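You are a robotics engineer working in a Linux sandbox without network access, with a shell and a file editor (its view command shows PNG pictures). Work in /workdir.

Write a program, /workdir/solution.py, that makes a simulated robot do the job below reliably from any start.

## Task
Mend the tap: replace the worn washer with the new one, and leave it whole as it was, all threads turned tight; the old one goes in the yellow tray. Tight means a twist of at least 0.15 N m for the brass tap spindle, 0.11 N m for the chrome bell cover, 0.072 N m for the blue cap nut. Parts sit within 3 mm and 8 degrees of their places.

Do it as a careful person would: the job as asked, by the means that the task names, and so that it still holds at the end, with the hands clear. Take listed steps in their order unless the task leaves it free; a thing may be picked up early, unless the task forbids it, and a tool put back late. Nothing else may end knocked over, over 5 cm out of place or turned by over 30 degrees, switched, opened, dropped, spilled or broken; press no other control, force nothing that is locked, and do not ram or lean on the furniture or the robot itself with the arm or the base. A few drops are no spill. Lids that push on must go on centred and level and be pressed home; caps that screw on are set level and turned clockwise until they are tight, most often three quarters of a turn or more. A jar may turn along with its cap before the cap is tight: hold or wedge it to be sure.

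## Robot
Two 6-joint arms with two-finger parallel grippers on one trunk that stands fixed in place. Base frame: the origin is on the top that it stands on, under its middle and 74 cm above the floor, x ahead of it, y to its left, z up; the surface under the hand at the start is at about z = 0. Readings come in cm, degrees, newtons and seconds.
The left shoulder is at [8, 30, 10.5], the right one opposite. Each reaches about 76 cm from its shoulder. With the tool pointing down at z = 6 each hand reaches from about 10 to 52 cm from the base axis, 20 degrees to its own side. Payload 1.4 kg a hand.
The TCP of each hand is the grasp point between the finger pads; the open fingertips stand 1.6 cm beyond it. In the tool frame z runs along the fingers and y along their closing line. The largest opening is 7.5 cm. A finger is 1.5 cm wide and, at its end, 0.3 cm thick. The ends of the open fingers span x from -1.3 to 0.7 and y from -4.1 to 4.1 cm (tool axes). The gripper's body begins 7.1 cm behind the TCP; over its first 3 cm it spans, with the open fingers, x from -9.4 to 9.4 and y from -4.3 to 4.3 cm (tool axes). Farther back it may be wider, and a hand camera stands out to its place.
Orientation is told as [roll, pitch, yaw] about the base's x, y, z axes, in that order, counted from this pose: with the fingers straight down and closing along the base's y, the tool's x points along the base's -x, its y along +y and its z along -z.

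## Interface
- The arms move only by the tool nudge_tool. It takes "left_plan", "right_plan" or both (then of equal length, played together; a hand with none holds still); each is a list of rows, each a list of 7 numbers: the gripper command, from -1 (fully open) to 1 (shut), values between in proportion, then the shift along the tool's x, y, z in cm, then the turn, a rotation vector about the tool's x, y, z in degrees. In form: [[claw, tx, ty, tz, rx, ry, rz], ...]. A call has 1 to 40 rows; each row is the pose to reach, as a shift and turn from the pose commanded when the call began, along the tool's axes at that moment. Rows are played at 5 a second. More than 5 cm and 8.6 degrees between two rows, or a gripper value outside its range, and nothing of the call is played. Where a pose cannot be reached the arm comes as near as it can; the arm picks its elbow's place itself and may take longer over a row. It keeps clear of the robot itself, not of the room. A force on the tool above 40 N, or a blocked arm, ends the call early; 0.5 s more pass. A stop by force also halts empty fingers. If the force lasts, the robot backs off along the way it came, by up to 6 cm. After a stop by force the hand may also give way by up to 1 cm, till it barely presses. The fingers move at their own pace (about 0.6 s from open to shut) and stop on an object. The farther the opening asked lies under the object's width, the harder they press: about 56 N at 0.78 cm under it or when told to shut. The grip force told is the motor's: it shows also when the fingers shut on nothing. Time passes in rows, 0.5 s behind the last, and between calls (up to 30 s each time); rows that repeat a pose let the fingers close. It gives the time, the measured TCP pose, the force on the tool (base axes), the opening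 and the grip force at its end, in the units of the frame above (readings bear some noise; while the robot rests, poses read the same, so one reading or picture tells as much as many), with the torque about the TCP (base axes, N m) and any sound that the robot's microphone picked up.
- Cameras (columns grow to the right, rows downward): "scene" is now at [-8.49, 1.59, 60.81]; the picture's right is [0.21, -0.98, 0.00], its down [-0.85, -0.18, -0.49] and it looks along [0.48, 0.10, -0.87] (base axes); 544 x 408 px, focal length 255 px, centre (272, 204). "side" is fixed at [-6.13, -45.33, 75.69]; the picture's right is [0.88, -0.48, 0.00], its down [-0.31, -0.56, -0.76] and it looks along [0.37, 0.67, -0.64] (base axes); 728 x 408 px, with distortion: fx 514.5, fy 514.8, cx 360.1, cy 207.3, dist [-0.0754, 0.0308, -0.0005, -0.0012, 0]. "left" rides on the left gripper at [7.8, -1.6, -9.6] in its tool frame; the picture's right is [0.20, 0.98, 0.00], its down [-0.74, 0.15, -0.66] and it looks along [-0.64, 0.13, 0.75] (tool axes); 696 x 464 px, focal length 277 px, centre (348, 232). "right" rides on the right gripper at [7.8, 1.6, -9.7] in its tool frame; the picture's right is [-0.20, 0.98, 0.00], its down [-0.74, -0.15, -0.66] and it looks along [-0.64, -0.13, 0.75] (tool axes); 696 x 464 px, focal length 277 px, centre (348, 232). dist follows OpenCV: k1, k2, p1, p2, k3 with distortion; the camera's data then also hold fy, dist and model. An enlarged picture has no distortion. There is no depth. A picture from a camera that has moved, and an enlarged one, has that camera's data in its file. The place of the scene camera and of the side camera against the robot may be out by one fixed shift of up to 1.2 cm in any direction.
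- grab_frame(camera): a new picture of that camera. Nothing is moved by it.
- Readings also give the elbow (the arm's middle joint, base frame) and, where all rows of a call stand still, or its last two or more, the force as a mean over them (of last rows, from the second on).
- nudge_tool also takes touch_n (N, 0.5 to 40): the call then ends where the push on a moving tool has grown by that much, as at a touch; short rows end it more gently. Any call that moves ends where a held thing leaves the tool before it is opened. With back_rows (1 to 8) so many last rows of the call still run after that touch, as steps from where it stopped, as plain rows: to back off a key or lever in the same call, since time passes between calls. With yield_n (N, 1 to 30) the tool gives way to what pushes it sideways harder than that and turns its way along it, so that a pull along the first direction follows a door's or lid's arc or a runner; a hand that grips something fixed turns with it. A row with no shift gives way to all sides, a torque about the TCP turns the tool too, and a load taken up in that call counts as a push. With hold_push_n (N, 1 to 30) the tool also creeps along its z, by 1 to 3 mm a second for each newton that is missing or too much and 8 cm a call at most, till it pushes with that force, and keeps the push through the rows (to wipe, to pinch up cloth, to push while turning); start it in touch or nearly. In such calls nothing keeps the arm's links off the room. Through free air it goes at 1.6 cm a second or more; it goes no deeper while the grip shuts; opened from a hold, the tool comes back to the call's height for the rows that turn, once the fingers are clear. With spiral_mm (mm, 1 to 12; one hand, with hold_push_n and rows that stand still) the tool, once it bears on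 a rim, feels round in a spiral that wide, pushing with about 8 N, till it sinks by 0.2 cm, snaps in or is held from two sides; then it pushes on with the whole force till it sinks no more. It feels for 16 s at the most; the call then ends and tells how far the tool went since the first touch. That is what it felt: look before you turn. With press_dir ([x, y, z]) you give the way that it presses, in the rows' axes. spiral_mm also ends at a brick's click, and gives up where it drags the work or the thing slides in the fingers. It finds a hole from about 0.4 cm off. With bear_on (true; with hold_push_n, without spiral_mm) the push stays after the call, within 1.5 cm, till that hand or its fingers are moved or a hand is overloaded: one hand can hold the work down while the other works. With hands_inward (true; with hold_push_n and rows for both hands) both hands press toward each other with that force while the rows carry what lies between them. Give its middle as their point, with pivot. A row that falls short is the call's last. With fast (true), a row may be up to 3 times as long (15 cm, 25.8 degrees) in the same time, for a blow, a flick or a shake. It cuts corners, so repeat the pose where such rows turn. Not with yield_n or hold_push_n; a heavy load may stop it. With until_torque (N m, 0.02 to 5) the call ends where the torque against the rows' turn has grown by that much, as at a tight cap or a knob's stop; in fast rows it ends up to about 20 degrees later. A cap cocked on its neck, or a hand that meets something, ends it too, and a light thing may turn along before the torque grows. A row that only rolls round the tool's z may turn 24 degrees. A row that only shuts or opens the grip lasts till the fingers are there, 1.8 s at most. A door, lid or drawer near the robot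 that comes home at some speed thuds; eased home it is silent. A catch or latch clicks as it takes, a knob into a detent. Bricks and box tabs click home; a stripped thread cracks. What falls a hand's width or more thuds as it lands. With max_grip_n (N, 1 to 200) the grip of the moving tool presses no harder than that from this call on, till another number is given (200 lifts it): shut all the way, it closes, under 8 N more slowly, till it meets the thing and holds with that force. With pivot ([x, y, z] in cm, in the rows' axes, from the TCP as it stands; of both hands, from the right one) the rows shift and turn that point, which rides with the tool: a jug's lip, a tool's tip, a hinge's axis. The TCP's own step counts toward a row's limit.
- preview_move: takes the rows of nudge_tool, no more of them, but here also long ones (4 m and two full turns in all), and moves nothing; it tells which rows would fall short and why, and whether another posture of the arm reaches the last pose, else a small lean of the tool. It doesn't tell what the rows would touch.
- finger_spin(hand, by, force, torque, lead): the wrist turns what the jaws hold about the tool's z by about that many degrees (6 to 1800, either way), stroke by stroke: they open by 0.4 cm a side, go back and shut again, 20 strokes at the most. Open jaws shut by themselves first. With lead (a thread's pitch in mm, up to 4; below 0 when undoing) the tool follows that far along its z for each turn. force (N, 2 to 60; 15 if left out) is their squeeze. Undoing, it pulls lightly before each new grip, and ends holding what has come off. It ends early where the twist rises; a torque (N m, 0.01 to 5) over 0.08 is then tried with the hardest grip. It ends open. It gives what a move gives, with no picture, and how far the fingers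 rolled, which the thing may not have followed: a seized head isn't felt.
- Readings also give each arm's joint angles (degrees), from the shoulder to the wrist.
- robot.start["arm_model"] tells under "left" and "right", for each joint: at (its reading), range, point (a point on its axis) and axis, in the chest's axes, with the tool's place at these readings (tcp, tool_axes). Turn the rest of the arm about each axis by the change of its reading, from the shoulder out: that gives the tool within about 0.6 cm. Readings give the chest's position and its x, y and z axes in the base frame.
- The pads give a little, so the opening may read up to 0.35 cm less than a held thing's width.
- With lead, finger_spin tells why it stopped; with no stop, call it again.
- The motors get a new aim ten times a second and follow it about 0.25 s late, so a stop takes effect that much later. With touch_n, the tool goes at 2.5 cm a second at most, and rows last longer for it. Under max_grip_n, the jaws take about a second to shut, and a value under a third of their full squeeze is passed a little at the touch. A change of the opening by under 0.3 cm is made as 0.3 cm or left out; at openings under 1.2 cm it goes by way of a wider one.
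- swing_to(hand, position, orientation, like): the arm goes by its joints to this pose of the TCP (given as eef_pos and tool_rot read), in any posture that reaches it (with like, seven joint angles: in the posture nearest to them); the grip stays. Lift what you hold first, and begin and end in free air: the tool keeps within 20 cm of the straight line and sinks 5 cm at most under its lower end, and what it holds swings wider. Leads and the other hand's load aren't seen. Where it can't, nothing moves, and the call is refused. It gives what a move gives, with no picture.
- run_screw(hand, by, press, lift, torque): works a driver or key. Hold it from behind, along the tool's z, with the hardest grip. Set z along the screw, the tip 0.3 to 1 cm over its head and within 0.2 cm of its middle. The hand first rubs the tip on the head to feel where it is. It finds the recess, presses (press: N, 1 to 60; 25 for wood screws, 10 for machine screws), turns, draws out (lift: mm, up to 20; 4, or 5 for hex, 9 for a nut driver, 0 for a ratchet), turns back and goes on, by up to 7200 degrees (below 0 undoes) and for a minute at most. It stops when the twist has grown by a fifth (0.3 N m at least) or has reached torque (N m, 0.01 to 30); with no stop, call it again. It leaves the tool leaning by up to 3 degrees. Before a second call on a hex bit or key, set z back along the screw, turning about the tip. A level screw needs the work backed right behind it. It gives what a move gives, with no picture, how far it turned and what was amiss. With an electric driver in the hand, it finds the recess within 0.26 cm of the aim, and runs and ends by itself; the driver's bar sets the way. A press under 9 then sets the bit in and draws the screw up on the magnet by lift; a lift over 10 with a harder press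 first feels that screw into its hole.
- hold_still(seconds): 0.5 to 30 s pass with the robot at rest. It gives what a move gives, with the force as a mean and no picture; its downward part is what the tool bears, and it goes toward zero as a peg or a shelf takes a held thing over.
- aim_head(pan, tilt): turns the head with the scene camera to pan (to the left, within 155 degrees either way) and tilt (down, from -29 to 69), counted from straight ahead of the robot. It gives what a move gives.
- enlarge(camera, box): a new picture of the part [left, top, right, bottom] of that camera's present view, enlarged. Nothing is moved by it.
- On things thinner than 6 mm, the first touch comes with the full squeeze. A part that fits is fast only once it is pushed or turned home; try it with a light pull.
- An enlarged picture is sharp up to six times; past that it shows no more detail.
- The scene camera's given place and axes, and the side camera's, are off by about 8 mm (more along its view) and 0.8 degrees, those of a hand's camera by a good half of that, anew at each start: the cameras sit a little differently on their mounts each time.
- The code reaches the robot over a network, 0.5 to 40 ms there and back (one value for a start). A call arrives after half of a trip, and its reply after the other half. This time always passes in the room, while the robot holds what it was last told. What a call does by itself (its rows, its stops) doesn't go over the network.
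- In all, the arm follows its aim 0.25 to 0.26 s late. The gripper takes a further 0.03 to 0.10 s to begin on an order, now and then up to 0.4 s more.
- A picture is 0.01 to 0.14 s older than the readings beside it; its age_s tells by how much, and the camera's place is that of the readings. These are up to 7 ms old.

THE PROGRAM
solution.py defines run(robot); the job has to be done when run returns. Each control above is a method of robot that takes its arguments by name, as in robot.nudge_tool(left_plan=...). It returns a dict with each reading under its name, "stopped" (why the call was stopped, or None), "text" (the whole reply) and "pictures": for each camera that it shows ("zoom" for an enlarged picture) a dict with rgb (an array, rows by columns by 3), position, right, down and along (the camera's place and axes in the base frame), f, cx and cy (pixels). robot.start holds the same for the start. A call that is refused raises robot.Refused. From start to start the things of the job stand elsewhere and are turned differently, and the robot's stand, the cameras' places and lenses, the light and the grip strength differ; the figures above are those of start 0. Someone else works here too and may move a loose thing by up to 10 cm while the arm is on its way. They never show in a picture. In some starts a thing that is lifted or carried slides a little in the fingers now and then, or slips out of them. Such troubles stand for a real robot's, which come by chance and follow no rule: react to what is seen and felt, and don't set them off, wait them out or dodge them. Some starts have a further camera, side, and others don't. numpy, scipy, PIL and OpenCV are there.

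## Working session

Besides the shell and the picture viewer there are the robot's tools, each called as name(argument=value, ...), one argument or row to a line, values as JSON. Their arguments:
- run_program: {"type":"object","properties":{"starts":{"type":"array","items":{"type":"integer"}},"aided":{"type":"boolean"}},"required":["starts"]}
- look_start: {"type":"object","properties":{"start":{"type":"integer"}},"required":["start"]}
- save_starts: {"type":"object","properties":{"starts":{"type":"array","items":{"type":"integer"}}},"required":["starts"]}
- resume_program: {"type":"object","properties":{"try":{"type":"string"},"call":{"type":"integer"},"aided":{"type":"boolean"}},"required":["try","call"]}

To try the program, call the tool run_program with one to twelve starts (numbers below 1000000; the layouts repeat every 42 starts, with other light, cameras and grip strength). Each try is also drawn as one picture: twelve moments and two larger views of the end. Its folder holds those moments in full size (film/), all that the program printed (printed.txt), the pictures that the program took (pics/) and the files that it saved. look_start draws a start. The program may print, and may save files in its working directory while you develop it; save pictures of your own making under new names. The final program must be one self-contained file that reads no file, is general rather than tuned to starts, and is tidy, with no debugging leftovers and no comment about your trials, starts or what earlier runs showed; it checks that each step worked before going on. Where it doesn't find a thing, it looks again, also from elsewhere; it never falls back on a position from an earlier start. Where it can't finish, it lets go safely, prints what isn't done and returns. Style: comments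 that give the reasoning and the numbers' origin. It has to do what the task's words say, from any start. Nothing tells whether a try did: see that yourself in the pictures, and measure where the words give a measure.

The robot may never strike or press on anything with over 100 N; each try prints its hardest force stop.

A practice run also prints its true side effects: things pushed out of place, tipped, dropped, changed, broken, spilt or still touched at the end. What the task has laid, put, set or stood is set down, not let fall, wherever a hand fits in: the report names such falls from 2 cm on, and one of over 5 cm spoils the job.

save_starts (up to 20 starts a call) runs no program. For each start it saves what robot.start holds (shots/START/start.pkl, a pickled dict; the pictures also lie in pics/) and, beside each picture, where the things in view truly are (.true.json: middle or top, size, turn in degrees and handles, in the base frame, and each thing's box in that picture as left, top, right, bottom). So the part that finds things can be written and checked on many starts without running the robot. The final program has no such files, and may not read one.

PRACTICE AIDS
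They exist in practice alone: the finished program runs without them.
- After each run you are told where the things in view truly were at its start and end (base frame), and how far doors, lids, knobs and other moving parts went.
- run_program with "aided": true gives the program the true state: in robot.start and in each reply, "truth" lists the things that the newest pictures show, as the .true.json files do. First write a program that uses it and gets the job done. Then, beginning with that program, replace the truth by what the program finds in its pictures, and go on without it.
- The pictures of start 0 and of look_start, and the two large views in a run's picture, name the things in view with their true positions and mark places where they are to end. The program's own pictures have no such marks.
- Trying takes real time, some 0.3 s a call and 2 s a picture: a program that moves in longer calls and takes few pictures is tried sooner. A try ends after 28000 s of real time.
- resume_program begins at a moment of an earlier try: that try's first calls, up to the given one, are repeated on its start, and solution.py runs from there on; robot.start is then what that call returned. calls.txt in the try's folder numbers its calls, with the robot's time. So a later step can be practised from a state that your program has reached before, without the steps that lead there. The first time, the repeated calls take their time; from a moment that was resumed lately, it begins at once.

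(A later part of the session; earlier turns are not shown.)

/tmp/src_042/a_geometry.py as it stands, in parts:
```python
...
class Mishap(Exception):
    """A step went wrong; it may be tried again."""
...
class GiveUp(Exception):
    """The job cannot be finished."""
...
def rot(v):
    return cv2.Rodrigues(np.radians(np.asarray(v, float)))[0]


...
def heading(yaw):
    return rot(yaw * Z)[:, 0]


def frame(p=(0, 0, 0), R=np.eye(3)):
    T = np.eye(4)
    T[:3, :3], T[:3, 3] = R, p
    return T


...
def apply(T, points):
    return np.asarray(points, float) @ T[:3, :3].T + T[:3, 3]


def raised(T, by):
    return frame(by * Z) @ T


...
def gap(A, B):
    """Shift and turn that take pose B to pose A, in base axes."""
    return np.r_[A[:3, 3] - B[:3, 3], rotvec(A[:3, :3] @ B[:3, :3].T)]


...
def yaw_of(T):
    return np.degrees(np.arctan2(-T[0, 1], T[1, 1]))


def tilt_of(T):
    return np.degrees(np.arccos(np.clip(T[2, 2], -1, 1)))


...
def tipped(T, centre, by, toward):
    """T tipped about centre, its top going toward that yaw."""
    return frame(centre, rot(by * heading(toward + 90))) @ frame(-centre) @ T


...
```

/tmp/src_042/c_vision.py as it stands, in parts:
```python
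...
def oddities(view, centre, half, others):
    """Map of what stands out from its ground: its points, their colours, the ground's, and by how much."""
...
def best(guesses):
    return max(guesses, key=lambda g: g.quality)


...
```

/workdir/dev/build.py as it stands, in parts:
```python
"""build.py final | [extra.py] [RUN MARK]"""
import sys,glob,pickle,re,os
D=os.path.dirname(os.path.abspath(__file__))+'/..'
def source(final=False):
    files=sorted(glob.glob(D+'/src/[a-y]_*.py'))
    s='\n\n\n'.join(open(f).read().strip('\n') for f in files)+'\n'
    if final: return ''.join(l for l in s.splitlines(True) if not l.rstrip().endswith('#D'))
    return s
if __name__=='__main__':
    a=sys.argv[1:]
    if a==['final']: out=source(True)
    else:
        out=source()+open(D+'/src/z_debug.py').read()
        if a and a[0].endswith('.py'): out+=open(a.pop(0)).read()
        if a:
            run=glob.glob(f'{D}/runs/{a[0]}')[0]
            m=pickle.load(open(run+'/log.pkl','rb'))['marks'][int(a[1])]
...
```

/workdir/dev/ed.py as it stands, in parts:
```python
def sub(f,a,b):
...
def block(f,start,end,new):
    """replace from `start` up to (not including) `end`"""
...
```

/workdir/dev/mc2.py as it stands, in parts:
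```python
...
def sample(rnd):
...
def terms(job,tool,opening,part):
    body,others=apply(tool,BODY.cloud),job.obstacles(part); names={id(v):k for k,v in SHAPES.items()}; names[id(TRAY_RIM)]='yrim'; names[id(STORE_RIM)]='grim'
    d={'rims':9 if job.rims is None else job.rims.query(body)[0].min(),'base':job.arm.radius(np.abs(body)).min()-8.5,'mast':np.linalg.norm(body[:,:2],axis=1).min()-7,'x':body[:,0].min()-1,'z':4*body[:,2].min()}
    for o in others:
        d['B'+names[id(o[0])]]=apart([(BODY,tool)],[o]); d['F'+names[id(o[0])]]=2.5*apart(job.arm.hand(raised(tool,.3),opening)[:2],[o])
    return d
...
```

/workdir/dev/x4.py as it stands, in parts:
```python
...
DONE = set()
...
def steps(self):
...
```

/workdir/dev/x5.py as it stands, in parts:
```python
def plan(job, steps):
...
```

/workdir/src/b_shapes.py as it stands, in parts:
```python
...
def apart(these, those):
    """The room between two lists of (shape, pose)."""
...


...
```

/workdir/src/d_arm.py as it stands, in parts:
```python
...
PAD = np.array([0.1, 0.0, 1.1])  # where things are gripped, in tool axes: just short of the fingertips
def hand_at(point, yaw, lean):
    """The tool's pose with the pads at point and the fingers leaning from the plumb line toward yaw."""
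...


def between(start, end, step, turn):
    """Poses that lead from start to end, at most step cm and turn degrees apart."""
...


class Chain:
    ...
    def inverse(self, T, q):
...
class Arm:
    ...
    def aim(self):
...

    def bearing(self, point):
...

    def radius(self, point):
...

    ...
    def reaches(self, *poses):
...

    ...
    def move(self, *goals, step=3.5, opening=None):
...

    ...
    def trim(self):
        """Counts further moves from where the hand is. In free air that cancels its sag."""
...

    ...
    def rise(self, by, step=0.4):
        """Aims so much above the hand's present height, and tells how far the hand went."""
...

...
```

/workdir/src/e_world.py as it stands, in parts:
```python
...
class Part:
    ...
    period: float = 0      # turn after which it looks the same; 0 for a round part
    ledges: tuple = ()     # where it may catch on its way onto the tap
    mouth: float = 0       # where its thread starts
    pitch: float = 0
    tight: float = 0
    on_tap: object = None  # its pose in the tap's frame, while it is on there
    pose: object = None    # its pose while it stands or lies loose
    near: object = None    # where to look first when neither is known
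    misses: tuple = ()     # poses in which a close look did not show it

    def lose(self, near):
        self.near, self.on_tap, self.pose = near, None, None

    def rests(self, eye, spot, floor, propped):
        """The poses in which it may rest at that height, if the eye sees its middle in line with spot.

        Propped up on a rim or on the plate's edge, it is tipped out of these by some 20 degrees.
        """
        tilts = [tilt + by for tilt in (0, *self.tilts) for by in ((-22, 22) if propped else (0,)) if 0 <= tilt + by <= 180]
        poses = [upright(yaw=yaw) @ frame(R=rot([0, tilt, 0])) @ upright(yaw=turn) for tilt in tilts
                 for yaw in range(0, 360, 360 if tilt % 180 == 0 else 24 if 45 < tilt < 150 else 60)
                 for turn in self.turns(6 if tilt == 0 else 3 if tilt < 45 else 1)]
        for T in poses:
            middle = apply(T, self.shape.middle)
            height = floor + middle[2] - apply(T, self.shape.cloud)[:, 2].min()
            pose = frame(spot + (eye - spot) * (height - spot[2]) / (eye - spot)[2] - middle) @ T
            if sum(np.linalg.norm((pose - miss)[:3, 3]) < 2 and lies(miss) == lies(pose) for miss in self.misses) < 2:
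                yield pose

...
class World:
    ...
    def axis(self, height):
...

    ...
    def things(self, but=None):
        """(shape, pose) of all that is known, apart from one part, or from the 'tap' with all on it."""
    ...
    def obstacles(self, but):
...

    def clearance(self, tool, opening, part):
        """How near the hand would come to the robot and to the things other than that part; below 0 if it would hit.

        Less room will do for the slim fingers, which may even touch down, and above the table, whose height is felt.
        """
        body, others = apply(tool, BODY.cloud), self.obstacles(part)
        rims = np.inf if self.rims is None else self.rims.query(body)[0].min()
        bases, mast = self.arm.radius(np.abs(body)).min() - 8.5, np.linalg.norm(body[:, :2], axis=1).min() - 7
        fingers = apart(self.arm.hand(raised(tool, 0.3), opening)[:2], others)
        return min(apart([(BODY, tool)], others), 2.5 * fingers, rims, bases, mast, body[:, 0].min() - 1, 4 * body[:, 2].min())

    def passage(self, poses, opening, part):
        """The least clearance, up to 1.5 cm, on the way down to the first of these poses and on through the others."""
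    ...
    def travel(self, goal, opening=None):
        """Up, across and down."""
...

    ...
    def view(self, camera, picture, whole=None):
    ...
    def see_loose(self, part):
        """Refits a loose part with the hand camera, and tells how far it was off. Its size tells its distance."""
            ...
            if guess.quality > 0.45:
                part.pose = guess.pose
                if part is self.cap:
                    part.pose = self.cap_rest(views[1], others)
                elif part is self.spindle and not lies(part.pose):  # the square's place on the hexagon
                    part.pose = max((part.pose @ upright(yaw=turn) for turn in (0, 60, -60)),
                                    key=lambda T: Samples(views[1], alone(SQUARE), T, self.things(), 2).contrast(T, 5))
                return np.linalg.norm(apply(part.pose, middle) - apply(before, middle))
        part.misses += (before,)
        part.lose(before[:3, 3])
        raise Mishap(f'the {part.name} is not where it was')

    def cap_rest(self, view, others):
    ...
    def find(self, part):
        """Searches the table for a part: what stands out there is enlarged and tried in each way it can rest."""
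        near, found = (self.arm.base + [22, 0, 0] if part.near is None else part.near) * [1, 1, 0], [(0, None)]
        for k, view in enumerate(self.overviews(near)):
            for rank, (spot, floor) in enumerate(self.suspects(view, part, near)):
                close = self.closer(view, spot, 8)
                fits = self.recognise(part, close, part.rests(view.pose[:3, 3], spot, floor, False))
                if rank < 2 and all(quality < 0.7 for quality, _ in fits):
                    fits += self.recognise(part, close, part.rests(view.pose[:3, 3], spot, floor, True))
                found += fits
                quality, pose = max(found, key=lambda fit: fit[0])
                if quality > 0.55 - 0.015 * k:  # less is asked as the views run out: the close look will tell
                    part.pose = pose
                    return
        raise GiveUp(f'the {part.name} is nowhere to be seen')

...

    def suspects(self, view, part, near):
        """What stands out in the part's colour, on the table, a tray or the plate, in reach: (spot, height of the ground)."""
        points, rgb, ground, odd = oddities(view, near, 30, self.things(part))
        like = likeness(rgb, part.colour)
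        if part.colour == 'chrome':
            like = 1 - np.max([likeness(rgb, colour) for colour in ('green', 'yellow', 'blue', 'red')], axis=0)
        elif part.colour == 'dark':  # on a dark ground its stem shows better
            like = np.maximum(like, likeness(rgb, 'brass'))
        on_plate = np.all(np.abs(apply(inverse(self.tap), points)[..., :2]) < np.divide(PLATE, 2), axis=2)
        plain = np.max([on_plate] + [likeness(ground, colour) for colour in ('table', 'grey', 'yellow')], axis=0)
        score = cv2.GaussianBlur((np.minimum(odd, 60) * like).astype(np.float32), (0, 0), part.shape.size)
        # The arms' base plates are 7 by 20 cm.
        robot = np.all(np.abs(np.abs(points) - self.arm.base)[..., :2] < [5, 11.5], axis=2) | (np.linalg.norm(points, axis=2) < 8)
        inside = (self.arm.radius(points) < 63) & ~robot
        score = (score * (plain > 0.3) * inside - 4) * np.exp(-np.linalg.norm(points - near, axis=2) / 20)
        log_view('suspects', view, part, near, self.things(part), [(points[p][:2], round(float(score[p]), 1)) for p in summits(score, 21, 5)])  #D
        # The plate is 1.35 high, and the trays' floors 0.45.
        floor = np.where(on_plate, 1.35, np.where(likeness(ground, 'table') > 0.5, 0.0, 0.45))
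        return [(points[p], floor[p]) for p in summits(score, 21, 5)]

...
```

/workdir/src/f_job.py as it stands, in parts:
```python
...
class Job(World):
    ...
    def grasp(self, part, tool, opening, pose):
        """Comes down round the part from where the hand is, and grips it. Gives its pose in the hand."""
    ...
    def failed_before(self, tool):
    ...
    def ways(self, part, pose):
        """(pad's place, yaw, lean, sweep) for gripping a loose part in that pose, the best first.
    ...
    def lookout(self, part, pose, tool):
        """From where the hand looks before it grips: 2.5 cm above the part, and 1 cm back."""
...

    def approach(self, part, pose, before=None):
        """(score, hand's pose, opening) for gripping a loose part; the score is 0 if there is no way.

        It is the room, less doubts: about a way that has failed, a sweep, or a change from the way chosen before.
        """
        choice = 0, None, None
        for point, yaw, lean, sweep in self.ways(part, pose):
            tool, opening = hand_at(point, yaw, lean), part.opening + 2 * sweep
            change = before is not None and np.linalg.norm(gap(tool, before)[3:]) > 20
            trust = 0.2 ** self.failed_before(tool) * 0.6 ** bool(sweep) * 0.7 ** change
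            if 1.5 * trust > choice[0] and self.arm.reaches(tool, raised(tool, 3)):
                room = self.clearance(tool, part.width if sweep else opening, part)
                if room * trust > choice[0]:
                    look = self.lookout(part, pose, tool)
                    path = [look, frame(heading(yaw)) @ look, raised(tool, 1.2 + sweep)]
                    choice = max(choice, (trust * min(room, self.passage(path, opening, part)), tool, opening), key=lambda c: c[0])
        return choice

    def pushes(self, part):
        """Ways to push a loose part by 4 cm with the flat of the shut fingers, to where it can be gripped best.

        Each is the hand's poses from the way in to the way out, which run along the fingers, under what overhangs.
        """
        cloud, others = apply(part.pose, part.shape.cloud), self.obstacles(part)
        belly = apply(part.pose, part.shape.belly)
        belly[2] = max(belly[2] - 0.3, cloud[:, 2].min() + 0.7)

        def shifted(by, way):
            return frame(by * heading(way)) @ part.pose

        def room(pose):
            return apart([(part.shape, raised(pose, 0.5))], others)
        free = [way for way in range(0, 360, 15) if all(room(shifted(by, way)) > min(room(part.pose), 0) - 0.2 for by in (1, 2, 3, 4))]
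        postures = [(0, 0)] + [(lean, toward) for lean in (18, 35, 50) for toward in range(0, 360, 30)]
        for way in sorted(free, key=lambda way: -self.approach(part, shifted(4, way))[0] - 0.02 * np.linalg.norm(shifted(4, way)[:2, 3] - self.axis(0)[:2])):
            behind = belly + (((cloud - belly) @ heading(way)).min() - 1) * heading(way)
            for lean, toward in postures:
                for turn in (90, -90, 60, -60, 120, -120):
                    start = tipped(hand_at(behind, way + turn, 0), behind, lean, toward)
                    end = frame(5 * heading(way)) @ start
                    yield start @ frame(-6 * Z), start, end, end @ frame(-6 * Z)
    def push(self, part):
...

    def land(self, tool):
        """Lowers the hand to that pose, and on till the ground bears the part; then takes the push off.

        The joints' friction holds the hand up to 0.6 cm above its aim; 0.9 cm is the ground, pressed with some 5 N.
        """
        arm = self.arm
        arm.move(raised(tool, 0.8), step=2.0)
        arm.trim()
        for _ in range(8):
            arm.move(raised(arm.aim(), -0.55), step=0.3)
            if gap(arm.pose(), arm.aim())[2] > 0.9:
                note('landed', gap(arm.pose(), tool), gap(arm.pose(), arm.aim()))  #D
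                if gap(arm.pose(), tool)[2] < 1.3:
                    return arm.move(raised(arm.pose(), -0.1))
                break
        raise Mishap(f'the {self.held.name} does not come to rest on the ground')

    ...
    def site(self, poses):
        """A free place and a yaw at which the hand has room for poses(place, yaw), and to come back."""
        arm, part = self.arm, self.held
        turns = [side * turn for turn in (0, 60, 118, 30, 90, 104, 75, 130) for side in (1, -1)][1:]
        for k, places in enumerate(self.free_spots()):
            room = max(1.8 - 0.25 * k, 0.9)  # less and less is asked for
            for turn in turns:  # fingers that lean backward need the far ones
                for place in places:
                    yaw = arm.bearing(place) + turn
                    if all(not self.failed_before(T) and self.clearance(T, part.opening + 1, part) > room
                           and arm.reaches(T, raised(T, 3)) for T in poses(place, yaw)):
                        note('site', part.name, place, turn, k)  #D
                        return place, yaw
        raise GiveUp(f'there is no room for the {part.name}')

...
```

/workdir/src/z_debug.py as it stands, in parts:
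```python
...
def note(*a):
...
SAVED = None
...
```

run_program(
  starts=[79],
)

```text
start 79: the program ran to its end; ended at 0 s after 10 calls; force stops 0; side effects: none; picture: runs/043_start79/film.png
truly, at the start (base frame, cm): tap in its holder middle [40.3, 11.3, 3.6], turned -31.0 degrees; new washer middle [31.3, 37.6, 2.2], turned -88.0 degrees; chrome cross handle middle [40.4, 11.4, 12.7], turned -31.0 degrees; chrome bell cover middle [40.4, 11.4, 8.6], turned -31.0 degrees; blue cap nut middle [40.4, 11.4, 14.2], turned -31.0 degrees; canilla scrap top [38.5, -8.7, 0.4], turned -66.0 degrees; grey parts tray middle [38.1, 42.8, 0.9], turned -88.0 degrees; yellow tray middle [38.5, -8.7, 0.9], turned -66.0 degrees; tap leaflet middle [63.5, 14.5, 13.3], turned -90.0 degrees
truly, at the end (base frame, cm): tap in its holder middle [40.3, 11.3, 3.6], turned -31.0 degrees; new washer middle [31.3, 37.6, 2.2], turned -88.0 degrees; chrome cross handle middle [40.4, 11.4, 12.7], turned -31.0 degrees; chrome bell cover middle [40.4, 11.4, 8.6], turned -31.0 degrees; blue cap nut middle [40.4, 11.4, 14.2], turned -31.0 degrees; canilla scrap top [38.5, -8.7, 0.4], turned -66.0 degrees; grey parts tray middle [38.1, 42.8, 0.9], turned -88.0 degrees; yellow tray middle [38.5, -8.7, 0.9], turned -66.0 degrees; tap leaflet middle [63.5, 14.5, 13.3], turned -90.0 degrees
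The tap is mended.
```

```bash
cd /workdir; cut -c8-460 runs/043_start79/out.txt | tr -d ',' 
```

```text
base 0 10 0 left hand would fall short: row 7 8 9 10 11 12 13 14 15 16 17 18 19 20 (row 7: the arm would meet the robot's body; short by 0.6 cm and 0.0 degrees; no clear posture reaches the last pose from here)
    [(1 1 12.6 31.5) (3 1 10.6 30.2) (5 1 8.6 29.0) (7 1 6.6 28.0) (9 1 4.6 27.0) (11 1 2.6 26.1) (13 1 0.7 25.4) (15 1 0.4 24.8) (17 1 0.8 24.4) (19 1 0.2 24.1)]
base 0 0 0 left hand would fall short: row 10 11 12 13 14 15 16 17 18 19 20 (row 10: the arm would meet the robot's body; short by 1.2 cm and 0.0 degrees; no clear posture reaches the last pose from here)
    [(1 1 14.6 33.6) (3 1 12.6 32.4) (5 1 10.6 31.3) (7 1 8.6 30.1) (9 1 6.6 28.9) (11 1 4.6 27.8) (13 1 2.6 26.9) (15 1 0.6 26.0) (17 1 1.0 25.3) (19 1 0.2 24.8)]
base 0 -15 0 left hand would fall short: row 13 14 15 16 17 18 19 20 (row 13: the arm would meet the robot's body; short by 1.0 cm and 0.0 degrees; no clear posture reaches the last pose from here)
    [(1 1 17.2 35.2) (3 1 15.2 33.9) (5 1 13.2 32.7) (7 1 11.2 31.6) (9 1 9.2 30.6) (11 1 7.2 29.6) (13 1 5.2 28.8) (15 1 3.2 28.0) (17 1 1.2 27.2) (19 1 0.2 26.3)]
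base -40 -15 0 left hand would fall short: row 13 14 15 16 17 18 19 20 (row 13: the arm would meet the robot's body; short by 1.0 cm and 0.0 degrees; no clear posture reaches the last pose from here)
    [(1 1 17.2 22.3) (3 1 15.2 21.7) (5 1 13.2 21.2) (7 1 11.2 20.9) (9 1 9.2 20.8) (11 1 7.2 20.8) (13 1 5.2 20.8) (15 1 3.2 20.8) (17 1 1.2 20.8) (19 1 0.2 20.8)]
base -40 0 90 left hand would fall short: row 13 14 15 16 17 18 19 20 (row 13: the arm would meet the robot's body; short by 1.0 cm and 0.0 degrees; no clear posture reaches the last pose from here)
    [(1 1 18.0 19.3) (3 1 16.0 18.5) (5 1 14.0 18.0) (7 1 12.0 17.6) (9 1 10.0 17.4) (11 1 8.0 17.4) (13 1 6.0 17.4) (15 1 4.0 17.5) (17 1 2.0 17.7) (19 1 0.1 18.2)]
base 0 -30 0 left hand would fall short: row 16 17 18 19 20 (row 16: the arm would meet the robot's body; short by 0.6 cm and 0.0 degrees; no clear posture reaches the last pose from here; it does with the tool turned by [0.0 30.0 0.0] degrees about the base axes)
    [(1 1 20.3 37.3) (3 1 18.3 36.0) (5 1 16.3 34.6) (7 1 14.3 33.4) (9 1 12.3 32.2) (11 1 10.3 31.1) (13 1 8.3 30.1) (15 1 6.3 29.2) (17 1 4.3 28.4) (19 1 2.3 27.8)]
mast 0 10 left hand would fall short: row 1 2 3 4 5 6 7 8 9 10 11 12 13 14 15 16 17 18 (row 1: the arm would meet the robot's body; short by 4.7 cm and 9.0 degrees; no clear posture reaches the last pose from here)
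    [(1 1 6.0 15.4) (3 1 6.5 13.2) (5 1 7.2 11.1) (7 1 8.1 9.1) (9 1 9.2 6.8) (11 1 10.4 4.7) (13 1 11.7 2.7) (15 1 13.0 0.9) (17 1 14.5 0.1)]
mast 90 0 left hand would fall short: row 15 16 17 18 (row 15: the arm would meet the robot's body; short by 0.5 cm and 1.0 degrees; no clear posture reaches the last pose from here)
    [(1 1 11.4 11.9) (3 1 11.9 9.8) (5 1 12.6 7.8) (7 1 13.5 6.1) (9 1 14.5 4.8) (11 1 15.7 3.7) (13 1 17.0 1.6) (15 1 18.4 0.3) (17 1 19.9 0.1)]
mast 0 30 left hand would fall short: row 1 2 3 4 5 6 7 8 9 10 11 12 13 14 15 16 17 18 (row 1: the arm would meet the robot's body; short by 9.7 cm and 21.0 degrees; no clear posture reaches the last pose from here)
    [(1 1 1.2 16.7) (3 1 1.7 14.3) (5 1 2.4 12.0) (7 1 3.3 9.8) (9 1 4.4 7.7) (11 1 5.6 5.6) (13 1 6.9 3.6) (15 1 8.2 1.7) (17 1 9.7 0.2)]
round left hand would fall short: row 1 2 3 4 5 6 7 8 9 10 11 12 13 (row 1: the arm would meet the robot's body; short by 0.4 cm and 0.0 degrees; no clear posture reaches the last pose from here; it does with the tool turned by [15.0 -1.0 0.0] degrees about the base axes)
    [(1 1 6.6 24.8) (3 1 6.6 20.8) (5 1 6.6 14.2) (7 1 6.6 7.1) (9 1 6.6 5.0) (11 1 6.0 6.2) (13 1 1.9 13.2)]
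DONE
cpu 0.27
```

```bash
cd /workdir && cat > /tmp/e3.py <<'E'
import sys; sys.path.insert(0,'dev')
from ed import *
sub('e_world.py','''        bases, mast = self.arm.radius(np.abs(body)).min() - 8.5, np.linalg.norm(body[:, :2], axis=1).min() - 7
''','''        # The robot's own guard keeps the hand 7.4 cm from either arm's first axis, and 4.5 from its mast's.
        robot = min(self.arm.radius(np.abs(body)).min() - 7.4, np.linalg.norm(body[:, :2], axis=1).min() - 4.5)
''')
sub('e_world.py',"rims, bases, mast, body[:, 0].min() - 1, 4 * body[:, 2].min())","rims, robot, 4 * body[:, 2].min())")
E
python3 /tmp/e3.py; cd dev; sed -i "s/-8.5,'mast'/-7.4,'mast'/; s/axis=1).min()-7,'x':body\[:,0\].min()-1,/axis=1).min()-4.5,/" mc2.py
cat > mc3.py <<'E'
from mc2 import *
rnd=random.Random(int(sys.argv[1])); N=int(sys.argv[2]); res=collections.Counter()
for n in range(N):
    run,job,part,spot,floor=sample(rnd); T=part.pose
    if job.approach(part,T)[0]>0.3: res['grip']+=1; continue
    t0=time.time(); p=job.push(part); c=collections.Counter(); t1=time.time()
    res['push' if p is not None else 'none']+=1
    if p is None:
        P=list(job.pushes(part))
        for poses in rnd.sample(P,min(len(P),150)):
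            if not job.arm.reaches(*poses): c['reach']+=1; continue
            for tag,tool,but in (('s',poses[1],None),('e',poses[2],part),('i',poses[0],None),('o',poses[3],part)):
                d=terms(job,tool,0,but); k=min(d,key=d.get)
                if d[k]<0.3: c[tag+k]+=1; break
            else: c['path']+=1
        c=dict(c.most_common(5)),len(P)//222
    print(run[9:],part.name[:6],round(tilt_of(T)),floor,'loc',np.round(apply(inverse(job.tap),spot)[:2]),'rel',np.round(rot(-job.arm.bearing(job.axis(0))*Z)[:2]@(spot-job.axis(0))),'r',round(job.arm.radius(spot)),round(t1-t0),'push' if p is not None else c,flush=True)
print(res)
E
export OMP_NUM_THREADS=1 OPENBLAS_NUM_THREADS=1; timeout 560 python3 mc3.py 3 110 > /tmp/mc1.txt 2>&1 & timeout 560 python3 mc3.py 4 110 > /tmp/mc2.txt 2>&1; wait; cat /tmp/mc1.txt /tmp/mc2.txt | tr -d "'"
```

```text
52 handle 0 0 loc [12. -5.] rel [ -3. -13.] r 28 22 ({reach: 96, smast: 38, sz: 8, sBBELL: 4, sbase: 3}, 18)
56 handle 0 0 loc [-3.  9.] rel [ 9. -2.] r 46 11 ({reach: 92, sFHOLDER: 35, sFBELL: 8, sz: 8, sBBELL: 3}, 5)
59 handle 0 1.4 loc [-5. -5.] rel [-7.  1.] r 16 66 ({reach: 85, sbase: 31, sFBELL: 10, sFHOLDER: 5, ebase: 4}, 22)
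63 handle 0 1.4 loc [ 3. -4.] rel [-2. -5.] r 27 20 push
64 cap nu 180 1.4 loc [-4.  4.] rel [-2.  5.] r 29 6 push
59 spindl 99 0 loc [-11.  -9.] rel [-13.   2.] r 10 24 push
59 bell c 0 0 loc [-9. -8.] rel [-12.   1.] r 11 51 ({reach: 90, sbase: 41, ebase: 6, sBSPINDLE: 4, sz: 3}, 18)
61 spindl 99 0 loc [ -2. -10.] rel [-6. -9.] r 29 2 push
49 spindl 99 0 loc [ -4. -12.] rel [-12.  -2.] r 14 6 push
56 cap nu 0 1.4 loc [ 2. -4.] rel [-5. -0.] r 32 13 push
52 worn w 102 0 loc [ 9. -5.] rel [ -3. -10.] r 26 24 ({reach: 86, smast: 41, sBHOLDER: 6, sz: 6, sFHOLDER: 6}, 16)
54 cap nu 90 0 loc [4. 9.] rel [9. 2.] r 34 7 push
61 cap nu 90 1.4 loc [-3.  3.] rel [-1.  4.] r 32 18 ({reach: 86, sFBELL: 24, sFHOLDER: 22, sBHANDLE: 6, sFWORN: 4}, 11)
59 worn w 102 0 loc [-5. -9.] rel [-10.  -2.] r 13 8 push
57 handle 0 0 loc [ -6. -13.] rel [-14.  -2.] r 13 78 ({reach: 77, sbase: 46, ebase: 5, sz: 5, sBBELL: 4}, 22)
49 bell c 180 0 loc [-9. -9.] rel [-12.   4.] r 15 32 push
61 bell c 112 0 loc [0. 9.] rel [4. 8.] r 38 11 push
52 bell c 90 0 loc [10. -5.] rel [ -3. -10.] r 27 24 ({reach: 93, smast: 30, sbase: 12, sBSPINDLE: 7, sBHOLDER: 3}, 16)
54 cap nu 0 1.4 loc [-2.  3.] rel [2. 3.] r 27 20 ({reach: 84, sFHOLDER: 29, sFBELL: 28, sz: 3, sFWORN: 3}, 9)
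Counter({grip: 91, push: 10, none: 9})
52 bell c 0 0 loc [ -6. -11.] rel [-12.   4.] r 16 41 push
59 bell c 112 0 loc [ -1. -13.] rel [-10.  -8.] r 14 26 push
59 bell c 180 0 loc [ -6. -10.] rel [-11.  -2.] r 12 57 ({reach: 116, sbase: 25, sFBELL: 2, ebase: 2, sBSPINDLE: 2}, 18)
59 bell c 112 0 loc [  0. -13.] rel [-9. -9.] r 16 33 push
57 spindl 0 0 loc [  9. -10.] rel [ -4. -13.] r 26 5 push
64 handle 0 1.4 loc [-3. -0.] rel [-3.  1.] r 27 16 push
59 handle 0 0 loc [ -3. -11.] rel [-10.  -5.] r 13 47 ({reach: 73, sbase: 41, sz: 11, sBBELL: 8, ebase: 4}, 18)
64 cap nu 0 1.4 loc [ 3. -2.] rel [ 2. -3.] r 32 34 ({reach: 93, sFHOLDER: 24, sFBELL: 18, sBHANDLE: 6, sFSPINDLE: 5}, 16)
57 cap nu 90 1.4 loc [ 2. -3.] rel [-1. -3.] r 26 17 ({reach: 88, sFBELL: 27, sFHOLDER: 18, sbase: 7, sFSPINDLE: 4}, 11)
57 bell c 0 0 loc [ -3. -13.] rel [-13.  -4.] r 15 103 ({reach: 75, sbase: 33, sFBELL: 8, ebase: 8, smast: 7}, 24)
49 worn w 102 0 loc [ 4. 12.] rel [12.  2.] r 39 15 push
52 worn w 0 0 loc [ 9. -3.] rel [ -2. -10.] r 28 27 ({reach: 77, smast: 45, sz: 12, sBHOLDER: 8, sFHOLDER: 7}, 16)
52 spindl 99 0 loc [ 4. 13.] rel [13. -2.] r 41 2 push
49 worn w 102 1.4 loc [4. 6.] rel [ 8. -1.] r 34 5 push
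56 bell c 112 1.4 loc [-4.  2.] rel [3. 3.] r 40 14 ({reach: 108, sFHOLDER: 24, sFSPINDLE: 11, sBSPINDLE: 4, sFWORN: 2}, 9)
```

```bash
cd /workdir && pgrep -af "mc[0-9]?.py"; cat > /tmp/e4.py <<'E'
import sys; sys.path.insert(0,'dev')
from ed import *
block('f_job.py','    def approach(self, part, pose, before=None):','    def land(self, tool):','''    def approach(self, part, pose, before=None):
        """(score, hand's pose, opening) for gripping a loose part; the score is 0 if there is no way.

        It is the room, lessened by doubts: about a way or a place that has failed, a sweep, or a change of plan.
        """
        choice = 0, None, None
        for point, yaw, lean, sweep in self.ways(part, pose):
            tool, opening = hand_at(point, yaw, lean), part.opening + 2 * sweep
            misses = sum(np.linalg.norm((apply(T, PAD) - point)[:2]) < 0.7 for T in self.failed)
            change = before is not None and np.linalg.norm(gap(tool, before)[3:]) > 20
            trust = 0.3 ** self.failed_before(tool) * 0.65 ** misses * 0.6 ** bool(sweep) * 0.7 ** change
            if 1.5 * trust > choice[0] and self.arm.reaches(tool):
                room = self.clearance(tool, part.width if sweep else opening, part)
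                if room * trust > choice[0]:
                    look = self.lookout(part, pose, tool)
                    room = min(room, self.passage([look, frame(heading(yaw)) @ look, raised(tool, 1.2 + sweep)], opening, part))
                    choice = (room * trust, tool, opening) if room * trust > choice[0] else choice
        return choice

    def pushes(self, part):
        """Ways to push a loose part by 4 cm with the flat of the shut fingers, to where it can be gripped best.

        Each is the hand's poses from the way in to the way out. These run along the fingers, under what overhangs.
        """
        cloud, others = apply(part.pose, part.shape.cloud), self.obstacles(part)
        belly = apply(part.pose, part.shape.belly)
        belly[2] = max(belly[2] - 0.3, cloud[:, 2].min() + 0.7)

        def room(by, way):
            return apart([(part.shape, frame(by * heading(way) + 0.5 * Z) @ part.pose)], others)

        def promise(way):  # among equals, the place farthest from the tap
            pose = frame(4 * heading(way)) @ part.pose
            return self.approach(part, pose)[0] + 0.02 * np.linalg.norm(pose[:3, 3] - self.axis(0))
        free = [way for way in range(0, 360, 15) if min(room(by, way) for by in (1, 2, 3, 4)) > min(room(0, 0), 0) - 0.2]
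        postures = [(0, 0)] + [(lean, toward) for lean in (18, 35, 50) for toward in range(0, 360, 30)]
        for way in sorted(free, key=promise, reverse=True):
            behind = belly + (((cloud - belly) @ heading(way)).min() - 1) * heading(way)
            for lean, toward in postures:
                for turn in (90, -90, 60, -60, 120, -120):
                    start = tipped(hand_at(behind, way + turn, 0), behind, lean, toward)
                    end = frame(5 * heading(way)) @ start
                    yield start @ frame(-6 * Z), start, end, end @ frame(-6 * Z)

    def push(self, part):
        """Pushes a part out of a tight place and finds it anew. Tells whether there was a way to."""
        arm = self.arm
        for entry, start, end, out in self.pushes(part):
            if (arm.reaches(start) and not self.failed_before(entry)
                    and self.passage([entry, start], 0, None) > 0.3 and self.passage([out, end, start], 0, part) > 0.3):
                note('push', part.name, apply(start, PAD), apply(end, PAD), start[:3, 2])  #D
                self.travel(entry, 0.0)
                arm.trim()
                part.lose(apply(end, PAD))
                arm.move(entry, start, end, step=0.7)
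                arm.move(out, step=1.5)
                self.find(part)
                return True
        return False

    def pick_up(self, part):
        """Looks from just above the part, again if it was far off or the plan has changed, and takes it."""
        before, off = None, np.inf
        for _ in range(7):
            score, tool, opening = self.approach(part, part.pose, before)
            note('approach', score, opening, tool is not None and (yaw_of(tool), tool[:3, 2]))  #D
            if score < 0.3 and self.push(part):
                before, off = None, np.inf
            elif tool is None:
                raise part.missed('is out of reach')
            elif off > 1.2 or np.linalg.norm(gap(tool, before)[3:]) > 20:
                self.travel(self.lookout(part, part.pose, tool), opening)
                before, off = tool, self.see_loose(part)
            else:
                self.hold = self.grasp(part, tool, opening, part.pose)
                self.held, part.pose, part.misses = part, None, ()
                self.arm.rise(3, 1.5)
                return
        raise Mishap(f'there is no good way to the {part.name}')

''')
sub('e_world.py','''    def rests(self, eye''','''    def missed(self, why):
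        """Gives up on its pose, which may have been a false one, so that the search goes on."""
        self.misses += (self.pose,)
        self.lose(self.pose[:3, 3])
        return Mishap(f'the {self.name} {why}')

    def rests(self, eye''')
sub('e_world.py','''        part.misses += (before,)
        part.lose(before[:3, 3])
        raise Mishap(f'the {part.name} is not where it was')
''','''        raise part.missed('is not where it was')
''')
sub('e_world.py','# poses in which a close look did not show it','# poses in which it could not be had')
sub('e_world.py','''            for rank, (spot, floor) in enumerate(self.suspects(view, part, near)):''','''            far = k >= 4 and view.camera == 'scene'  # it may have rolled across the table
            for rank, (spot, floor) in enumerate(self.suspects(view.whole if far else view, part, near, 55 if far else 30)):''')
sub('e_world.py','def suspects(self, view, part, near):','def suspects(self, view, part, near, half):')
sub('e_world.py','oddities(view, near, 30, self.things(part))','oddities(view, near, half, self.things(part))')
sub('e_world.py',"raise GiveUp(f'the {part.name} is nowhere to be seen')","raise GiveUp(f'the {part.name} is nowhere to be seen in reach')")
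sub('f_job.py','''                           and arm.reaches(T, raised(T, 3)) for T in poses(place, yaw)):''','''                           and self.passage([raised(T, 3), T], part.opening + 1, part) > 0.8 for T in poses(place, yaw)):''')
E
python3 /tmp/e4.py; grep -n "over_plate" src/*; python3 dev/build.py dev/x4.py; for s in 80 81 82 83 84 86; do echo == $s; grep -E "MARK|DROP" runs/042_start$s/out.txt | cut -c1-70 | grep -A2 DROP | tail -3; done
```

```text
1971 lines
== 80
 207.5 DROPPED cap nut [40.52 12.05 16.04]
 207.5 MARK 4 mishap injected drop
 226.2 MARK 5 mishap the hand did not get to its place
== 81
 184.8 DROPPED cap nut [30.1   9.09 15.85]
 184.8 MARK 3 mishap injected drop
 216.6 MARK 4 mishap the fingers missed the cap nut
== 82
--
 394.5 DROPPED cap nut [25.53 10.31 15.84]
 394.5 MARK 6 mishap injected drop
== 83
 589.3 DROPPED handle [29.67 23.28 15.83]
 589.3 MARK 8 mishap injected drop
 627.4 MARK 9 mishap the hand did not get to its place
== 84
 186.4 DROPPED cap nut [32.51 23.48 15.91]
 186.4 MARK 3 mishap injected drop
 195.4 MARK 4 mishap stopped in row 7 (left hand): the force on the to
== 86
--
1002.2 DROPPED bell cover [29.48  9.7  15.75]
1002.2 MARK 15 mishap injected drop
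```

```bash
cd /workdir && cat >> dev/x4.py <<'E'
def plan(job, steps):
    if SAVED is None: return steps
    if not hasattr(job, 'store'): job.store = None
    DONE.add((steps[0][2][0].name, steps[0][2][1]))
    return steps[:1]
E
python3 dev/build.py dev/x4.py 042_start80 4
```

```text
mishap 207.5 resume at [['120', '207.5', 's', 'nudge_tool']]
1977 lines
```

resume_program(
  try="042_start80",
  call=120,
  aided=true,
)

```text
start 80: the program ran to its end; ended at 355 s after 78 calls; force stops 0; side effects: none; picture: runs/044_start80/film.png
truly, at the start (base frame, cm): tap in its holder middle [33.8, 7.6, 3.6], turned -66.0 degrees; new washer middle [25.7, 32.0, 2.2], turned -94.0 degrees; chrome cross handle middle [33.9, 7.7, 12.7], turned -66.0 degrees; brass tap spindle middle [33.9, 7.7, 10.2], turned -66.0 degrees; chrome bell cover middle [33.9, 7.7, 8.6], turned -66.0 degrees; blue cap nut middle [33.9, 7.7, 14.2], turned -66.0 degrees; canilla scrap top [38.9, -17.8, 0.4], turned -90.0 degrees; grey parts tray middle [33.1, 36.5, 0.9], turned -94.0 degrees; yellow tray middle [38.9, -17.8, 0.9], turned -90.0 degrees; tap leaflet middle [58.5, 9.5, 13.3], turned -90.0 degrees
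truly, at the end (base frame, cm): tap in its holder middle [33.8, 7.6, 3.6], turned -66.0 degrees; new washer middle [25.7, 32.0, 2.2], turned -94.0 degrees; chrome cross handle middle [33.9, 7.7, 12.7], turned -66.0 degrees; brass tap spindle middle [33.9, 7.7, 10.2], turned -66.0 degrees; chrome bell cover middle [33.9, 7.7, 8.6], turned -66.0 degrees; blue cap nut middle [27.4, -5.1, 0.9], turned 143.0 degrees; canilla scrap top [38.9, -17.8, 0.4], turned -90.0 degrees; yellow tray middle [38.9, -17.8, 0.9], turned -90.0 degrees; tap leaflet middle [58.5, 9.5, 13.3], turned -90.0 degrees; grey parts tray middle [33.1, 36.5, 0.9], turned -94.0 degrees
The tap is mended.
```

```bash
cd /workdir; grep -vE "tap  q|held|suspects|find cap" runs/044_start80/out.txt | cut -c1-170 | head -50
```

```text
 207.5 MARK 0 stress cap nut 0 
 212.3 on tap cap nut q 0.0 [0. 0. 0. 0. 0. 0.]
 217.2    TRUE cap nut ([40.9, 12.2, 0.9], 0, -105.0)
 217.2    CHECK cap nut err [-0.77 -0.02 -0.02] true [4.34 7.1  0.9 ] tilt 90.19 0 at [40.9, 12.2, 0.9] yaw -54.59 -39.0
 217.2 approach 0 None False
 217.2 push cap nut [40.56 11.21  0.71] [38.06 15.54  0.71] [-0.   -0.31 -0.95]
 250.0    TRUE cap nut ([39.7, 16.5, 0.9], 0, -110.0)
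 250.0    CHECK cap nut err [-0.26 -0.29 -0.03] true [ 2.24 10.3   0.9 ] tilt 89.77 0 at [39.7, 16.5, 0.9] yaw -79.56 -44.0
 250.0 approach 1.24 3.6 (np.float64(-127.60050822491898), array([-0.26, -0.33, -0.91]))
 258.7 loose cap nut q 0.62 [ 0.04  0.03 -0.04 -0.    0.02  6.01]
 258.7 rest cap nut q 0.5 [-0.05 -0.08 -0.06 -0.01  0.1  -0.43]
 258.7 tilt 0.1 8.35
 258.7 approach 0.41 3.6 (np.float64(7.6), array([ 0.,  0., -1.]))
 269.6 loose cap nut q 0.78 [ 0.03  0.01 -0.05 -0.   -0.02 -0.  ]
 269.6 rest cap nut q 0.74 [-0.04 -0.03  0.01 -0.01 -0.02 -0.44]
 269.6 tilt 0.02 161.17
 269.6 approach 0.53 3.6 (np.float64(52.99999999999999), array([-0.16, -0.21, -0.97]))
 278.0 loose cap nut q 0.61 [ 0.    0.01  0.04  0.    0.   -0.  ]
 278.0 rest cap nut q 0.31 [ 0.12 -0.04  0.05 -0.11  6.03  7.45]
 278.0 tilt 151.01 -37.04
 278.0 approach 0.34 3.6 (np.float64(-126.8), array([-0.16, -0.21, -0.97]))
 289.5 loose cap nut q 0.55 [-0.02  0.06  0.05  1.3   1.61  0.  ]
 289.5 rest cap nut q 0.63 [-0.16 -0.13  0.07 -0.05  0.07 -1.04]
 289.5 tilt 0.08 34.31
 289.5 approach 0.84 3.6 (np.float64(53.199999999999996), array([-0.16, -0.21, -0.97]))
 301.3 loose cap nut q 0.57 [-0.03 -0.01  0.07 -0.01 -0.01  0.  ]
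 301.3 rest cap nut q 0.39 [-0.04 -0.03  0.05 -0.02 -0.04 -1.67]
 301.3 tilt 0.04 156.55
 301.3 approach 0.84 3.6 (np.float64(53.3), array([-0.15, -0.21, -0.97]))
 310.1 closed cap nut 1.88
 311.5 slid? 0.53 0.66 [-0.6   0.    0.8   0.08 -3.5   0.  ]
 311.5    CHECK cap nut err [-0.46 -0.32  0.18] true [ 1.87 10.52  2.6 ] tilt 19.08 1 at [39.5, 16.8, 2.6] yaw 65.36 -39.0
 311.5 hold [ 0.05  0.06 -0.27] -34.72 12
 311.5 site cap nut [15.5  9.6  0. ] 0 0
 319.2 slid? 0.72 0.8 [-0.04  0.01  0.12 -0.1  -2.1   0.  ]
 322.9 landed [-0.23 -0.09  1.03  0.1   0.49  0.53] [ 0.05 -0.    1.04  0.09  0.05  0.1 ]
 323.8 stood 0.35 -34.79
 326.6 loose cap nut q 0.78 [-0.01 -0.   -0.04 -0.01  0.03 -0.  ]
 326.6 rest cap nut q 0.72 [-0.01  0.01 -0.06  0.04 -0.12 11.34]
 326.6 tilt 0.12 -154.46
 326.6    CHECK cap nut err [-0.09 -0.    0.61] true [ -9.31 -15.42   0.9 ] tilt 0.12 0 at [16.0, 9.7, 0.9] yaw 95.38 -156.0
 326.6 approach 1.5 3.6 (np.float64(-65.3), array([ 0.09, -0.19, -0.98]))
 332.8 loose cap nut q 0.9 [ 0.    0.01 -0.01 -0.03  0.01 -0.  ]
 332.8 rest cap nut q 0.86 [ 0.02  0.   -0.06 -0.04 -0.03 -5.  ]
 332.8 tilt 0.05 127.13
 332.8 approach 1.5 3.6 (np.float64(-65.3), array([ 0.09, -0.19, -0.98]))
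 341.9 closed cap nut 1.88
 343.1    CHECK cap nut err [ 0.27 -0.16 -0.17] true [ -9.12 -15.29   2.9 ] tilt 0.6 0 at [16.2, 9.6, 2.9] yaw 61.21 -156.0
 343.1 hold [-0.13  0.12 -0.12] 12.21 12
 343.1 site cap nut [26.7 -4.8  0. ] 0 0
```

```bash
cd /workdir && cat > /tmp/e5.py <<'E'
import sys; sys.path.insert(0,'dev')
from ed import *
sub('f_job.py','''                arm.move(entry, start, end, step=0.7)
                arm.move(out, step=1.5)
''','''                try:
                    for T in [entry, start] + between(start, end, 2, 7):  # in short moves, so that a jam is soon felt
                        arm.move(T, step=0.8)
                finally:
                    arm.trim()
                    arm.move(arm.aim() @ frame(-6 * Z), step=1.5)
''')
E
python3 /tmp/e5.py; python3 dev/build.py dev/x4.py; cp -r src /tmp/src_045
```

```text
1980 lines
```

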